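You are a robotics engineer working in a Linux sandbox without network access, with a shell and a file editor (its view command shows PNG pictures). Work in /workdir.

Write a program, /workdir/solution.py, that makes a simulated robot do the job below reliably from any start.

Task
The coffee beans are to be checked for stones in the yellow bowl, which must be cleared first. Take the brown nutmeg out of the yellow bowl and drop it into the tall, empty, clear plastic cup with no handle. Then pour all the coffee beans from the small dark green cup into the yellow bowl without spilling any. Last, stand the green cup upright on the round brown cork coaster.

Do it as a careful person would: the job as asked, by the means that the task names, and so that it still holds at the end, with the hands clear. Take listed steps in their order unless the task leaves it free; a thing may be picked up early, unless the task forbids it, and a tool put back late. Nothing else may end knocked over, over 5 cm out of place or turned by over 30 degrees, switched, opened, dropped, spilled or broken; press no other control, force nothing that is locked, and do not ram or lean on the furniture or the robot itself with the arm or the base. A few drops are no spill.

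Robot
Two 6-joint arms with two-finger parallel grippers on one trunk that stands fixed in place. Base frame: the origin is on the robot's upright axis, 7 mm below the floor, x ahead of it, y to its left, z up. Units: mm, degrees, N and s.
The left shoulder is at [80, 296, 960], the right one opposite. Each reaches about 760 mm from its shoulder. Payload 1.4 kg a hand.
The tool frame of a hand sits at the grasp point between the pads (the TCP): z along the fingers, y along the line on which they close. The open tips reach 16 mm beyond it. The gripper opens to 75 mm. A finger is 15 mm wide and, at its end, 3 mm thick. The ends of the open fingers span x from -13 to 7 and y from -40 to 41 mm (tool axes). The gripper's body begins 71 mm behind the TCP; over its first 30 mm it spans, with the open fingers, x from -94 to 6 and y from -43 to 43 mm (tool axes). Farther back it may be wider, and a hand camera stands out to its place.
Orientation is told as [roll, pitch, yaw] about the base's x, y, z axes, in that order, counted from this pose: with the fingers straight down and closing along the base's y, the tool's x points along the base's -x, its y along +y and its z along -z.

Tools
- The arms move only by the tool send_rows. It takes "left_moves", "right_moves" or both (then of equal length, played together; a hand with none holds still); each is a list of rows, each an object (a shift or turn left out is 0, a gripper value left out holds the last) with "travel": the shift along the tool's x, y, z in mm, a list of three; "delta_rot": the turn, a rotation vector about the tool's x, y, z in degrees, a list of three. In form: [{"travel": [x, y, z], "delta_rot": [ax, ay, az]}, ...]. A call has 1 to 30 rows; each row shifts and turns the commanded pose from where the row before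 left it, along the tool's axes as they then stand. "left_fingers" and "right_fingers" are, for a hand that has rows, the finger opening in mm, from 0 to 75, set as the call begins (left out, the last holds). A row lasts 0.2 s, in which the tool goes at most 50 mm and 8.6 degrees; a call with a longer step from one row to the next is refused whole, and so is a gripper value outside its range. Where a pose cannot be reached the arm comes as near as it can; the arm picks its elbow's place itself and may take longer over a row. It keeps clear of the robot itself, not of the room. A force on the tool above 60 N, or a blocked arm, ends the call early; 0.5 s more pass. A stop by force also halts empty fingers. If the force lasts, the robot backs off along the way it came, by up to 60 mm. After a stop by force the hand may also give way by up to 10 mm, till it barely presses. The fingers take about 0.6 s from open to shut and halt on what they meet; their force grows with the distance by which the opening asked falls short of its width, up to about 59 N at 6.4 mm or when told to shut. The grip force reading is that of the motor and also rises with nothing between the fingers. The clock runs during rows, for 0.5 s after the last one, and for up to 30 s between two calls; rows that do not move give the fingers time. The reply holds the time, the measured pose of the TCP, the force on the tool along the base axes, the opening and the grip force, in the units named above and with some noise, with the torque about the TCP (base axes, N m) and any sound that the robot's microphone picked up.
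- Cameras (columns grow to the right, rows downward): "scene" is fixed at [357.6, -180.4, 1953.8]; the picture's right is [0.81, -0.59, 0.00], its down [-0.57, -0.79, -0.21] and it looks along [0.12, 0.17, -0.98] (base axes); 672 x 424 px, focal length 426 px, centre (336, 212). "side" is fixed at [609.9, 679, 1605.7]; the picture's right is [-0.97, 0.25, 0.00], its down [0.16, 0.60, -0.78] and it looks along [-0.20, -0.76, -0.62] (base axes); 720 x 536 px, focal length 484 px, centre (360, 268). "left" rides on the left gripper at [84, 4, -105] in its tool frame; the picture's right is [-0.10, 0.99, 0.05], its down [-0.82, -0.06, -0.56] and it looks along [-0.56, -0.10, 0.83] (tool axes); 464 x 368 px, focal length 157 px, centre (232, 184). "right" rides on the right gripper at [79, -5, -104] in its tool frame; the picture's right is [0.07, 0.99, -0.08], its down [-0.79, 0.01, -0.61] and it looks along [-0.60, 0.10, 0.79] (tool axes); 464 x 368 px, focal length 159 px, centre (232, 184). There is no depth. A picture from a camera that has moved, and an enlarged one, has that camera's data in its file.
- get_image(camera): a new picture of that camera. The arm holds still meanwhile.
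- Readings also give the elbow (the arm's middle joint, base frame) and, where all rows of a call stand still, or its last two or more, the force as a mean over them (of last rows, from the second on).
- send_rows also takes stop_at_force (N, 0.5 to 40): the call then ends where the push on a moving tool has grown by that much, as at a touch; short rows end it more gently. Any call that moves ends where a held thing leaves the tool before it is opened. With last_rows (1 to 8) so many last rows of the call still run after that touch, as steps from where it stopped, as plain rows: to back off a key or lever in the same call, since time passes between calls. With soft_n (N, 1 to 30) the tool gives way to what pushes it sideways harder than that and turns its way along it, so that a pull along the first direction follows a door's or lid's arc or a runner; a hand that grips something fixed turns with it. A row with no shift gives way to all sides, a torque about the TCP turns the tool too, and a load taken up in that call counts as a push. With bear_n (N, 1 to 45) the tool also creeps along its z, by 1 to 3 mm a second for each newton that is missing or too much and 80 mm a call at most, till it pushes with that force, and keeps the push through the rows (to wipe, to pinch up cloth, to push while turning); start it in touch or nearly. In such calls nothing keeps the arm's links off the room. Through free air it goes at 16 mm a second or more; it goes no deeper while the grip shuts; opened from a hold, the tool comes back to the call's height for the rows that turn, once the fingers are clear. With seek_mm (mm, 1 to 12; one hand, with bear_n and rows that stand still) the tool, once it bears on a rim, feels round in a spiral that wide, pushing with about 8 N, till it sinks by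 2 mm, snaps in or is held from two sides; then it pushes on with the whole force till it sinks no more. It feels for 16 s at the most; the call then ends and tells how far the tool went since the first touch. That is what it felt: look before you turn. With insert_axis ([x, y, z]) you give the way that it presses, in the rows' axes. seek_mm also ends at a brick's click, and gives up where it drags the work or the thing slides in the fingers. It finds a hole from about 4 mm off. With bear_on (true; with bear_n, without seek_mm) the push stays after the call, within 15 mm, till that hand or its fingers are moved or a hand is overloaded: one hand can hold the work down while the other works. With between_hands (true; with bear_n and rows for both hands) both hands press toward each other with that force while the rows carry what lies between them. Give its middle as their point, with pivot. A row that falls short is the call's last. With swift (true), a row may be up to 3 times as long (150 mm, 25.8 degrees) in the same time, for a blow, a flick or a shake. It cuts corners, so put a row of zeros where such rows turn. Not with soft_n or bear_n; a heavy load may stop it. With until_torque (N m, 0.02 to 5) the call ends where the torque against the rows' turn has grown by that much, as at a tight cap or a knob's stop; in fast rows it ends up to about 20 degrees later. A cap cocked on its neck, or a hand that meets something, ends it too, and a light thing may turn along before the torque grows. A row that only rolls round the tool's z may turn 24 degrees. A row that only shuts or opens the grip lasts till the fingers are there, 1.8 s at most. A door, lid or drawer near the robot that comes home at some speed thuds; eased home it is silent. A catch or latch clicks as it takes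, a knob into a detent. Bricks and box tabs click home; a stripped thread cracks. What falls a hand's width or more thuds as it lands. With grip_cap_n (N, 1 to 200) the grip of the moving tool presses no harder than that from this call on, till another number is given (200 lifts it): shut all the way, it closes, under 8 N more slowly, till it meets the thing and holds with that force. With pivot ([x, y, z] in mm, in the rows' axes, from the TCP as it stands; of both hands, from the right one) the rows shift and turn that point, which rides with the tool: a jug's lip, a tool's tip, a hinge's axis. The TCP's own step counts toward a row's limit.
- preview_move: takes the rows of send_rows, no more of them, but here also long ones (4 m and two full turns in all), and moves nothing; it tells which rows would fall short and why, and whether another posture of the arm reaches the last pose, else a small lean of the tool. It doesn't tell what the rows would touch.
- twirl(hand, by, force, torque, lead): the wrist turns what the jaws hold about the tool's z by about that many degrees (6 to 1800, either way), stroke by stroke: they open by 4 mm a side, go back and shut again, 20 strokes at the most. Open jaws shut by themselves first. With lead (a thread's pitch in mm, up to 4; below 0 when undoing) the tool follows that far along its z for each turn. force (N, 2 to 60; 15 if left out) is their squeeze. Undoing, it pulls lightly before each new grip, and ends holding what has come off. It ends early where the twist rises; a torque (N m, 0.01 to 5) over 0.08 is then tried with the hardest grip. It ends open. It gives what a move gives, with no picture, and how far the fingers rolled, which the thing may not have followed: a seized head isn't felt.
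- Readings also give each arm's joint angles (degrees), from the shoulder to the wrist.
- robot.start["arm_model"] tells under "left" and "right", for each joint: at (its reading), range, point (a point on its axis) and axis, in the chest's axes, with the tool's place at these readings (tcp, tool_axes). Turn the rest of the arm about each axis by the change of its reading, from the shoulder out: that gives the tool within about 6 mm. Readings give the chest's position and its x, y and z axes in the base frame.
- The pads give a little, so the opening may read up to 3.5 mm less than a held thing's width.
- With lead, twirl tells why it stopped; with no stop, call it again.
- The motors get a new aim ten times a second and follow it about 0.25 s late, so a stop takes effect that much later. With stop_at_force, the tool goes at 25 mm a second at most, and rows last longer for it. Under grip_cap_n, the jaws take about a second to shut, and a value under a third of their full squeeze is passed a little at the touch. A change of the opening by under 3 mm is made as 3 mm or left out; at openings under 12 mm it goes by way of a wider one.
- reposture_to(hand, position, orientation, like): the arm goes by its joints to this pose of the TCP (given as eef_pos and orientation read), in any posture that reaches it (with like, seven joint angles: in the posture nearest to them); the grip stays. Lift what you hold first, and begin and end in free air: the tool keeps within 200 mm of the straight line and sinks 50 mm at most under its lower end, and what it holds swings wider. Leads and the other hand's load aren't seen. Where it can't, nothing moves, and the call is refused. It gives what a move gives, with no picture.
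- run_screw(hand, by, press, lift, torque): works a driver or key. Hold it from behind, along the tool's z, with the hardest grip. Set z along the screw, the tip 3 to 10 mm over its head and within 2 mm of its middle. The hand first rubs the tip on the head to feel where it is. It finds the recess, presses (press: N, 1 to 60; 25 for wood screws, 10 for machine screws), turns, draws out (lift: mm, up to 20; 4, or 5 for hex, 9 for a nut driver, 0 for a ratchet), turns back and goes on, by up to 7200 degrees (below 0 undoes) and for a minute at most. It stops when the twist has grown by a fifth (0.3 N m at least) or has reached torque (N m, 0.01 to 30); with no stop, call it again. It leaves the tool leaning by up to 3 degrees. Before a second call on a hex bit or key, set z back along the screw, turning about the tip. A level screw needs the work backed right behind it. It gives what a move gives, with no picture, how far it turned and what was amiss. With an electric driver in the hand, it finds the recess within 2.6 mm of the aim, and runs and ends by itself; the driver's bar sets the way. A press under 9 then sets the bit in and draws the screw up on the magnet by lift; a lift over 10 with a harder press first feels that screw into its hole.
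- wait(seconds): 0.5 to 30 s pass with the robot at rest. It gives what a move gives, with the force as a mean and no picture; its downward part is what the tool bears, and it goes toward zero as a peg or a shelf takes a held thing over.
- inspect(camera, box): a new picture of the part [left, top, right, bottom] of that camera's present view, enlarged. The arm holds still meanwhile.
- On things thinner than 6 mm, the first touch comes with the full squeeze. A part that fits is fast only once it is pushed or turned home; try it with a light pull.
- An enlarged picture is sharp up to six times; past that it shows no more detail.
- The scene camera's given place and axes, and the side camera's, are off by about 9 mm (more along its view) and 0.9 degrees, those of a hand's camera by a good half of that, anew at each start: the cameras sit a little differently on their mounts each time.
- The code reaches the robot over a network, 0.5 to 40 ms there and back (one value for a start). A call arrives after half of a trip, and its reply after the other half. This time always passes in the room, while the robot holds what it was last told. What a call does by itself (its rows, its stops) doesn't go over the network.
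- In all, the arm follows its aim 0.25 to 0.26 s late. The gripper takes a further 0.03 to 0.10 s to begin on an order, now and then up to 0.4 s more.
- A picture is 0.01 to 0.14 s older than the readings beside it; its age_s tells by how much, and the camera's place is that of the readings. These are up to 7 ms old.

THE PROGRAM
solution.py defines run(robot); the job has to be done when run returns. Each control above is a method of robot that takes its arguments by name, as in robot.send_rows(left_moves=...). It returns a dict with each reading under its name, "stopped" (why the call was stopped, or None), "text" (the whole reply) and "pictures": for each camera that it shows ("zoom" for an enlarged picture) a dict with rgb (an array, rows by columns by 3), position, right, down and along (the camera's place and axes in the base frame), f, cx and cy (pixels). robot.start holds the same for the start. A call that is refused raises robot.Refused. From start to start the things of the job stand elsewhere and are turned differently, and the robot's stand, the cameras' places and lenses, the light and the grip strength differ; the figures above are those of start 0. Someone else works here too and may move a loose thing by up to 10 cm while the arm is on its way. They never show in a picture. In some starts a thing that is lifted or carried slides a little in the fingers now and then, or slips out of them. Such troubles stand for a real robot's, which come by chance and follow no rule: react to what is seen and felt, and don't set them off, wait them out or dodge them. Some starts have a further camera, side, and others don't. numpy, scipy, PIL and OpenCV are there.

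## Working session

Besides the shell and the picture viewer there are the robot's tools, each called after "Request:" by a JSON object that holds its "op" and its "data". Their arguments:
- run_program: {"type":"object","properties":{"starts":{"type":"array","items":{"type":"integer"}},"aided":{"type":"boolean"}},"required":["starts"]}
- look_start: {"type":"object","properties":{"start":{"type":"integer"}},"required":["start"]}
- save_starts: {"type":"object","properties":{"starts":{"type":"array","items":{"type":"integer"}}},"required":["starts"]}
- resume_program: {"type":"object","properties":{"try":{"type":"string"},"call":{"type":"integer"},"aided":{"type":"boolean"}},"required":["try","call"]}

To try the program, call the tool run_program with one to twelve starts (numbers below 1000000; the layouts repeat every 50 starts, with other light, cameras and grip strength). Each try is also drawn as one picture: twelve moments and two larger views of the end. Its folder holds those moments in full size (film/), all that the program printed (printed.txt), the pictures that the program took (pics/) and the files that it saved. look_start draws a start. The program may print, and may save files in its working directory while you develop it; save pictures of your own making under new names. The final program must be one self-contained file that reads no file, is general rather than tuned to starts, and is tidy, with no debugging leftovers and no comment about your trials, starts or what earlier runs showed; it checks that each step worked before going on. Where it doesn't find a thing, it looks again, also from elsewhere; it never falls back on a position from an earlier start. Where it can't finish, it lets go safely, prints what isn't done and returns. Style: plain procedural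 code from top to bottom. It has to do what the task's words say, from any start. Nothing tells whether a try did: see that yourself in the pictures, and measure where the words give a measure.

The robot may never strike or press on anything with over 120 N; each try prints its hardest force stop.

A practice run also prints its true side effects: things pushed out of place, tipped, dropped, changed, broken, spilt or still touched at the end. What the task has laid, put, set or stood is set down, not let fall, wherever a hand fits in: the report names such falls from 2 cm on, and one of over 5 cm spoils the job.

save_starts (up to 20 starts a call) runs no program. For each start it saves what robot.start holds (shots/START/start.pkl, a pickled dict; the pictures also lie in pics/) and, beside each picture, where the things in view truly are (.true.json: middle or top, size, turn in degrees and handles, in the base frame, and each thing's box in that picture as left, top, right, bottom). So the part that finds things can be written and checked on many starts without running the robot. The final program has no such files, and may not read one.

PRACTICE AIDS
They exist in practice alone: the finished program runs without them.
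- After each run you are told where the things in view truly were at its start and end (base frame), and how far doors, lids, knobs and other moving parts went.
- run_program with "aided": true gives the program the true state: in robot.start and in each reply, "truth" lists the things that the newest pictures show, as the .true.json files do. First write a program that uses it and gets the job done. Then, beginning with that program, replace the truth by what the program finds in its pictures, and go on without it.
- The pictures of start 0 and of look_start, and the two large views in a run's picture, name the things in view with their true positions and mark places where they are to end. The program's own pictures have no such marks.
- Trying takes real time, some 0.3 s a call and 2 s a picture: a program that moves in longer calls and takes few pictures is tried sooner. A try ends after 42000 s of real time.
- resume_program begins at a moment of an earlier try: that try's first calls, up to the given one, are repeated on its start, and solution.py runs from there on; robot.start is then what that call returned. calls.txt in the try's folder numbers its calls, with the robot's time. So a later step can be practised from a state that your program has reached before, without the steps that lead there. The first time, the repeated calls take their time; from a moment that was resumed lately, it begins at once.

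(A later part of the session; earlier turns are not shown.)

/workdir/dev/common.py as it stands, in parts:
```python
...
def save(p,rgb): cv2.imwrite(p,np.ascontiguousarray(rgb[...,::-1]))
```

View /workdir/dev/mont_039.png

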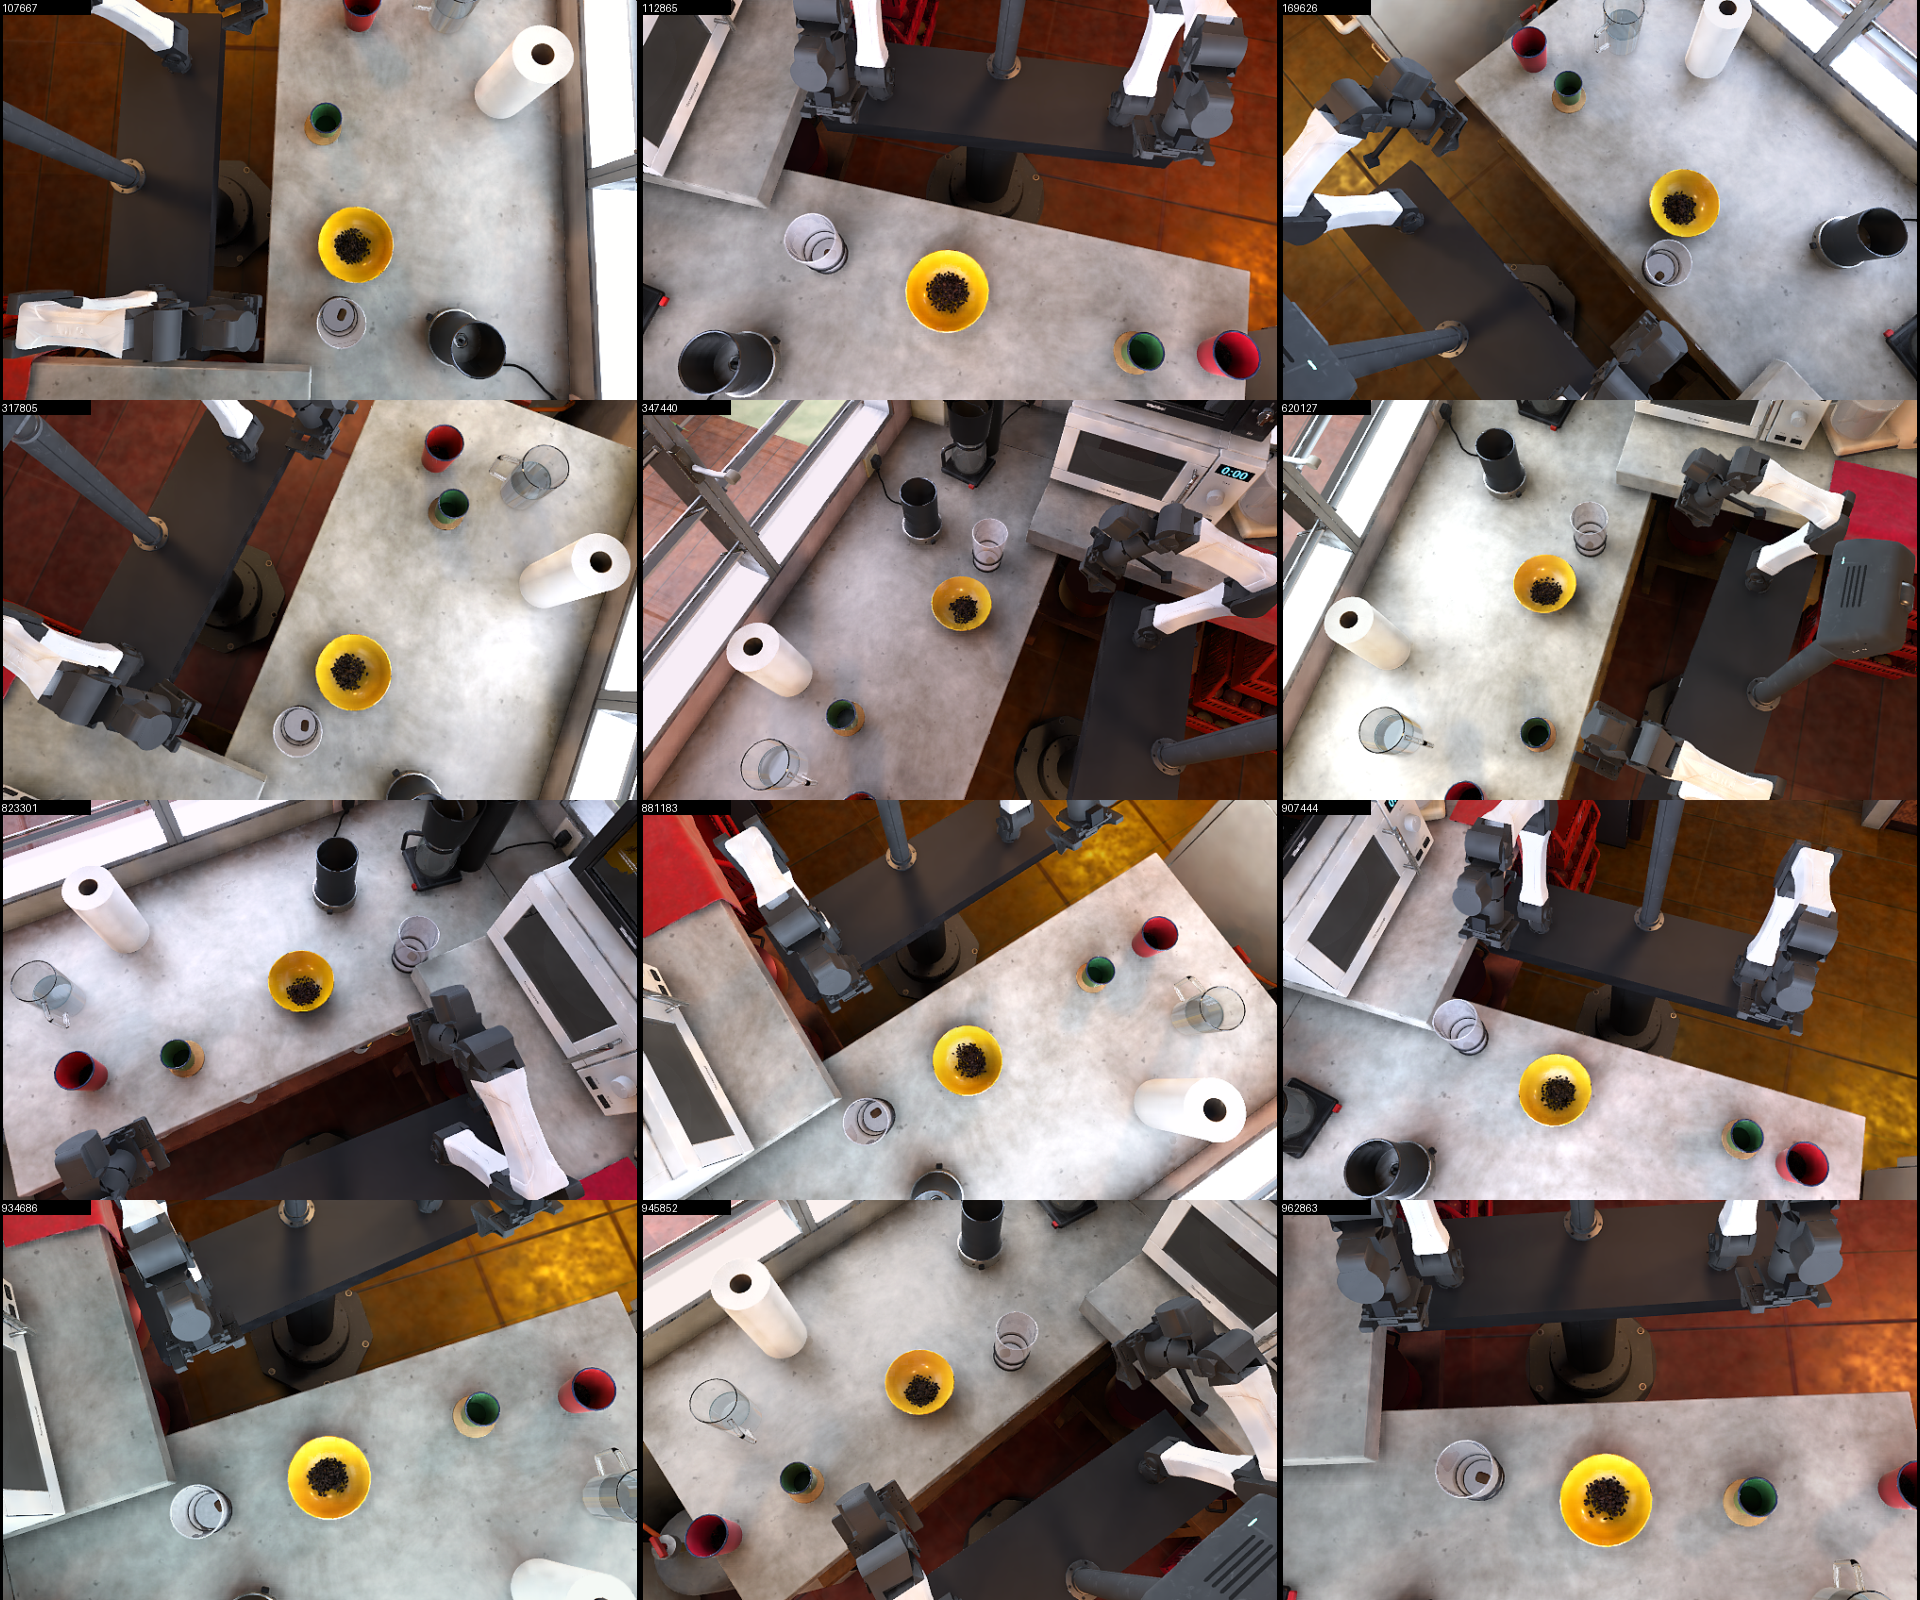

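View /workdir/dev/cups_039.png

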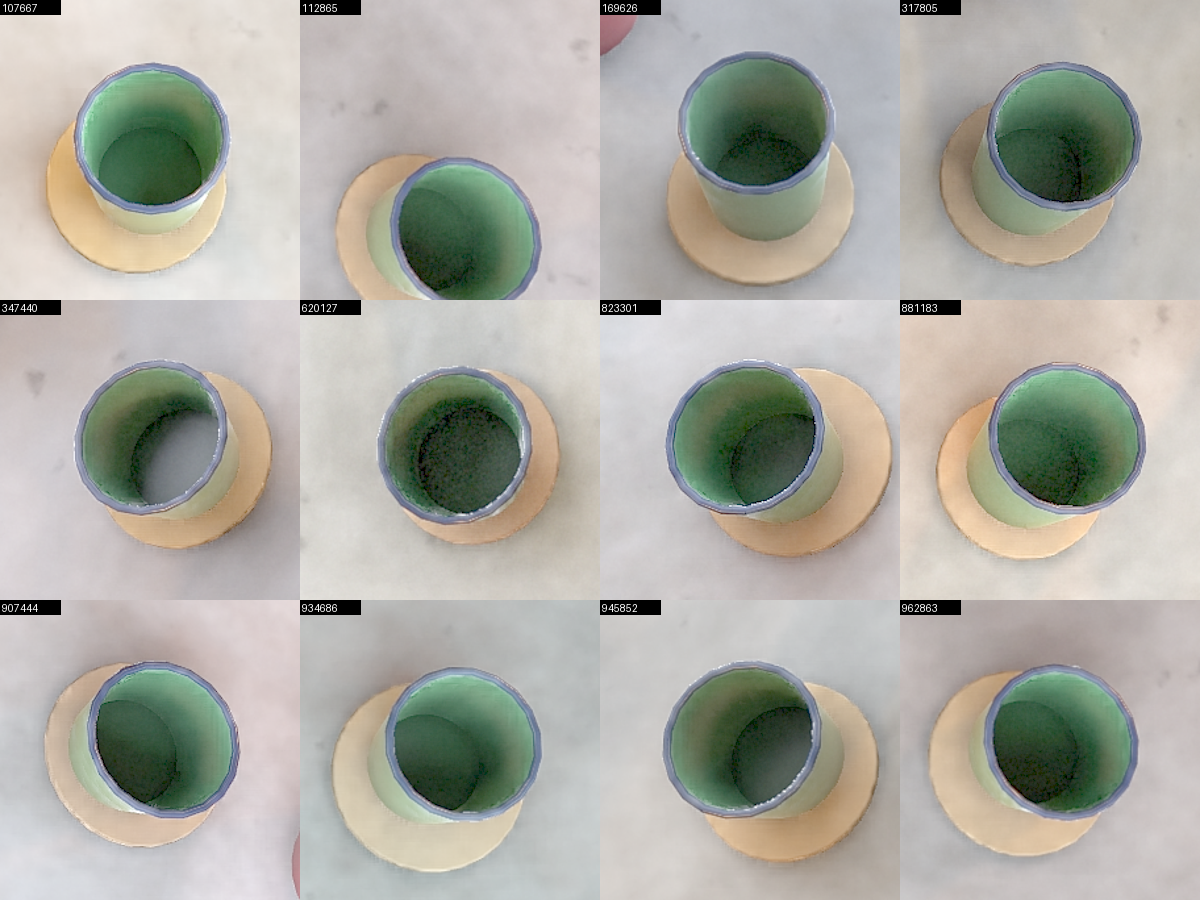

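```bash
cd /workdir; python3 - <<'EOF'
import glob
from PIL import Image, ImageDraw
M=Image.new('RGB',(480*4,300*4))
for r,s in enumerate(['484475','696741']):
    fs=sorted(glob.glob('runs/038_start%s/film/*.png'%s))[:8]
    for k,f in enumerate(fs):
        im=Image.open(f).convert('RGB').resize((480,300))
        dr=ImageDraw.Draw(im); dr.rectangle([0,0,130,14],fill='black'); dr.text((2,2),s+' '+f.split('/')[-1],fill='white')
        M.paste(im,((k%4)*480,(2*r+k//4)*300))
M.save('dev/moved_038.png')
EOF
grep -nE "open\(|truth|pickle|\.save|imwrite|np\.load|import |print\(" solution.py; grep -niE "#.*(start [0-9]|trial|earlier run|debug|todo)" solution.py; python3 -m pyflakes solution.py 2>&1 | head; sed -n 1,25p solution.py; tail -50 solution.py
```

```text
8:from functools import partial
10:import cv2
11:import numpy as np
12:from scipy import ndimage
13:from scipy.optimize import least_squares
14:from scipy.spatial.transform import Rotation
1548:                print("Not confirmed after three pours: that the green cup is empty and the beans are in the bowl.")
1606:        print("Broken off:", trouble)
1624:        print("Not done:", "; ".join(undone))
python3.13: No module named pyflakes
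"""Move the nutmeg from the yellow bowl into the tall clear cup, pour the beans into the bowl, stand the green cup on the coaster.

In the code, "shaker" is the tall clear cup and "cup" the green one. Units are mm and degrees, in the base frame.
A pose is the TCP's place and a matrix whose columns are the tool's axes. The motors' readings differ from the true
poses, so one running estimate holds the things' places together with the errors of the hands and cameras, and every
picture refines it. The dict "job" carries that estimate and the arms' state from step to step; see run() at the end.
"""
from functools import partial

import cv2
import numpy as np
from scipy import ndimage
from scipy.optimize import least_squares
from scipy.spatial.transform import Rotation

UP = np.array([0.0, 0.0, 1.0])
FINGERS_DOWN = np.diag([-1.0, 1.0, -1.0])
HANDS = ("left", "right")


# ---------------------------------------------------------------- geometry and the arms

def unit(vector):
    return vector / np.linalg.norm(vector)

            if not search(job, "cup"):
                break
            if off_centre(job) < 12 + attempt and job["heights"]["cup"] > 0:
                return True
        spot = foot(job, "coaster") + COASTER_TOP * UP
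        options = [(plan_standing(job, hand, held, spot)["cost"], hand, held) for _, hand, held in all_grips()]
        if job["holder"] or get_cup(job, options):
            if plan_coaster(job)["cost"] < min(option[0] for option in options) + 60:
                set_cup_down(job)
            else:
                park_cup(job, options)
    return False


def let_go(job):
    """Set down whatever is still held, and take the hands away. Tells whether they are empty."""
    for _ in range(3):
        if holds_cup(job):
            park_cup(job, all_grips())
        for hand in HANDS:
            if holds_nutmeg(job, hand):
                put_nutmeg_back(job, hand)
    clear_hands(job)
    return not holds_cup(job) and not any(holds_nutmeg(job, hand) for hand in HANDS)


def carried_out(job, step):
    """Tells whether a step worked; a refused call or a failed reckoning ends it where the arms stand."""
    try:
        return step(job)
    except (job["robot"].Refused, ValueError) as trouble:
        print("Broken off:", trouble)
        for hand in HANDS:
            job["aims"][hand] = job["sent"][hand] = read_pose(job["reply"], hand)
        return False


def run(robot):
    job = new_job(robot)
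    steps = [(survey, "finding the bowl, the two cups and the coaster"),
             (clear_bowl, "moving the nutmeg from the bowl into the tall clear cup"),
             (pour_beans, "pouring the beans into the bowl"),
             (stand_cup, "standing the green cup on the coaster")]
    while steps and carried_out(job, steps[0][0]):
        steps.pop(0)
    undone = [what for _, what in steps]
    if not carried_out(job, let_go):
        undone.append("setting down what is held and taking the hands away")
    if undone:
        print("Not done:", "; ".join(undone))
```

View /workdir/dev/moved_038.png

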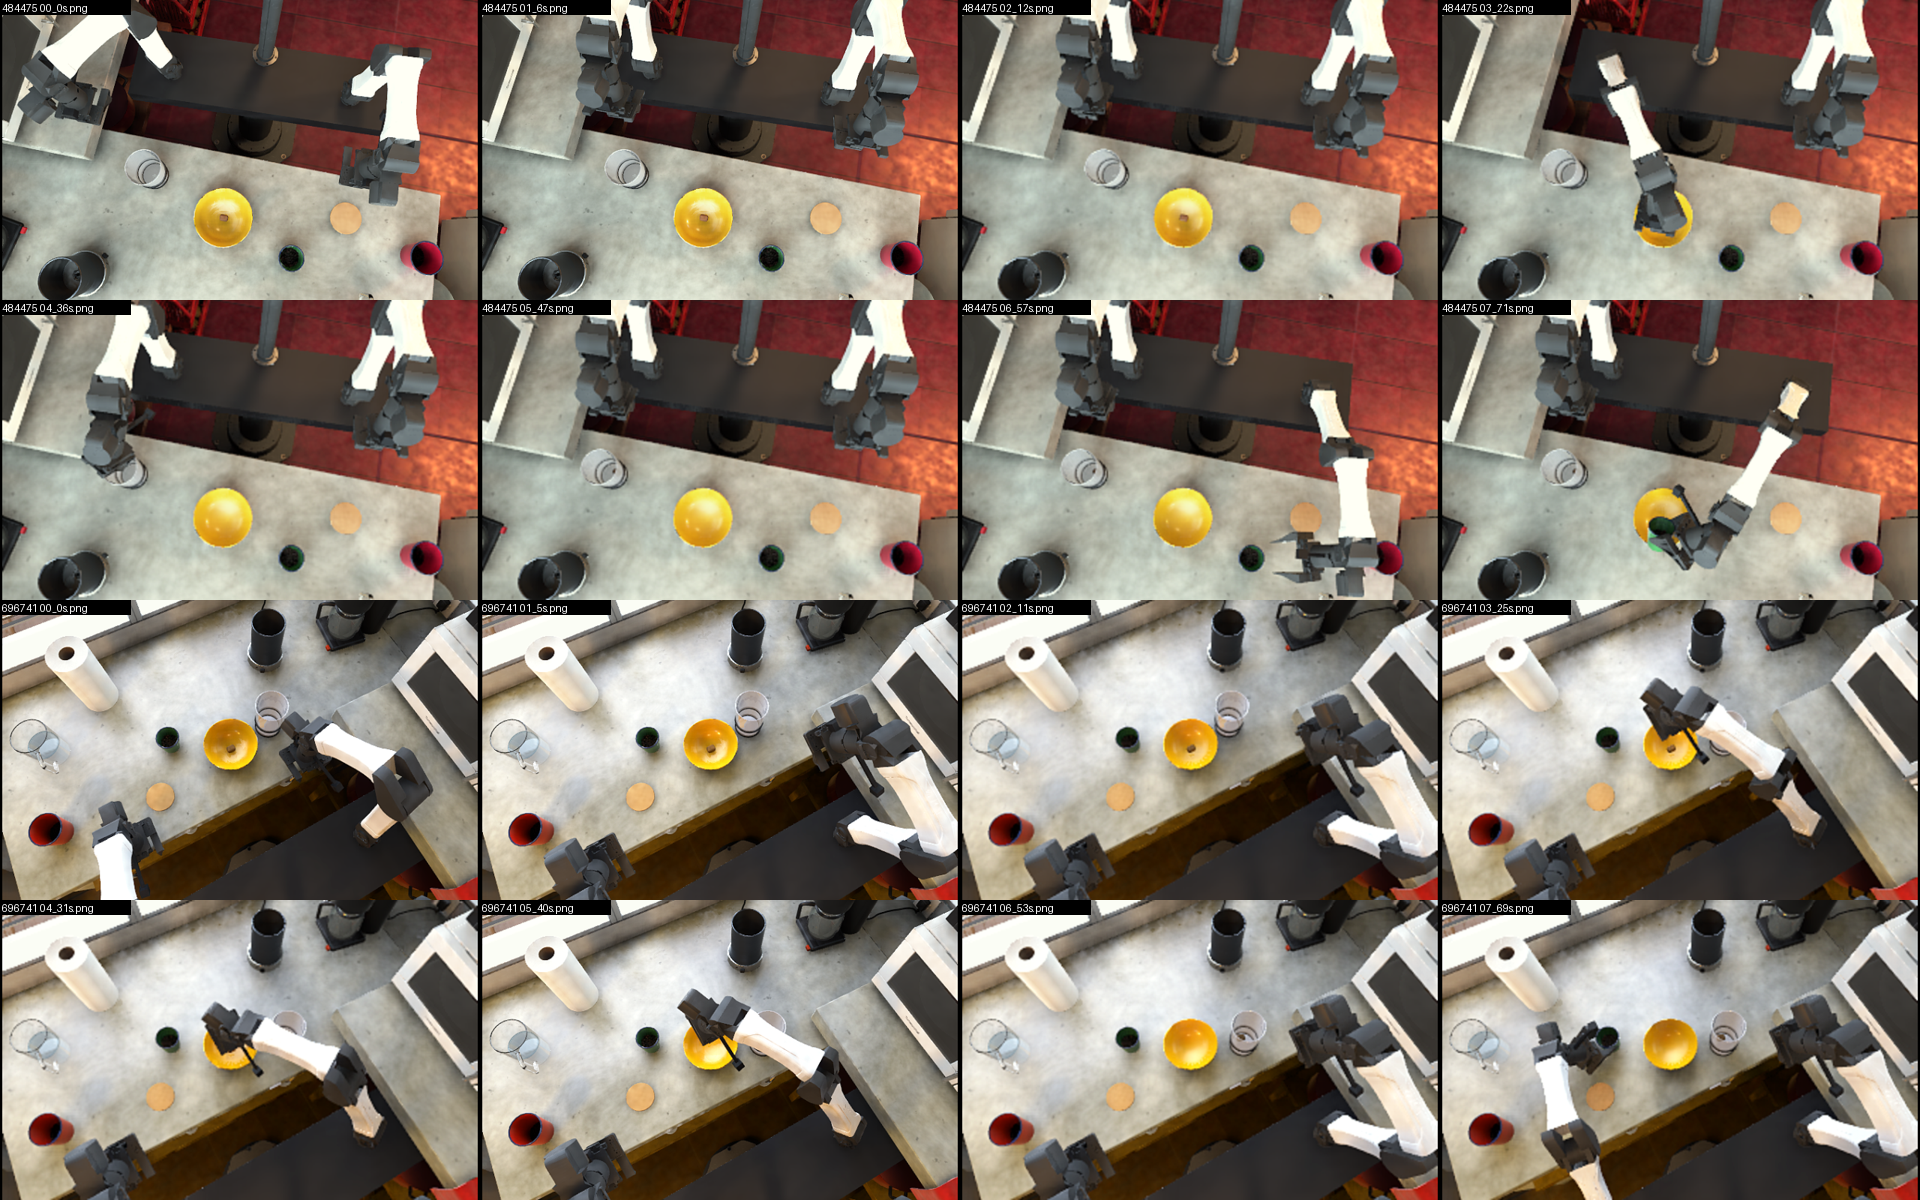

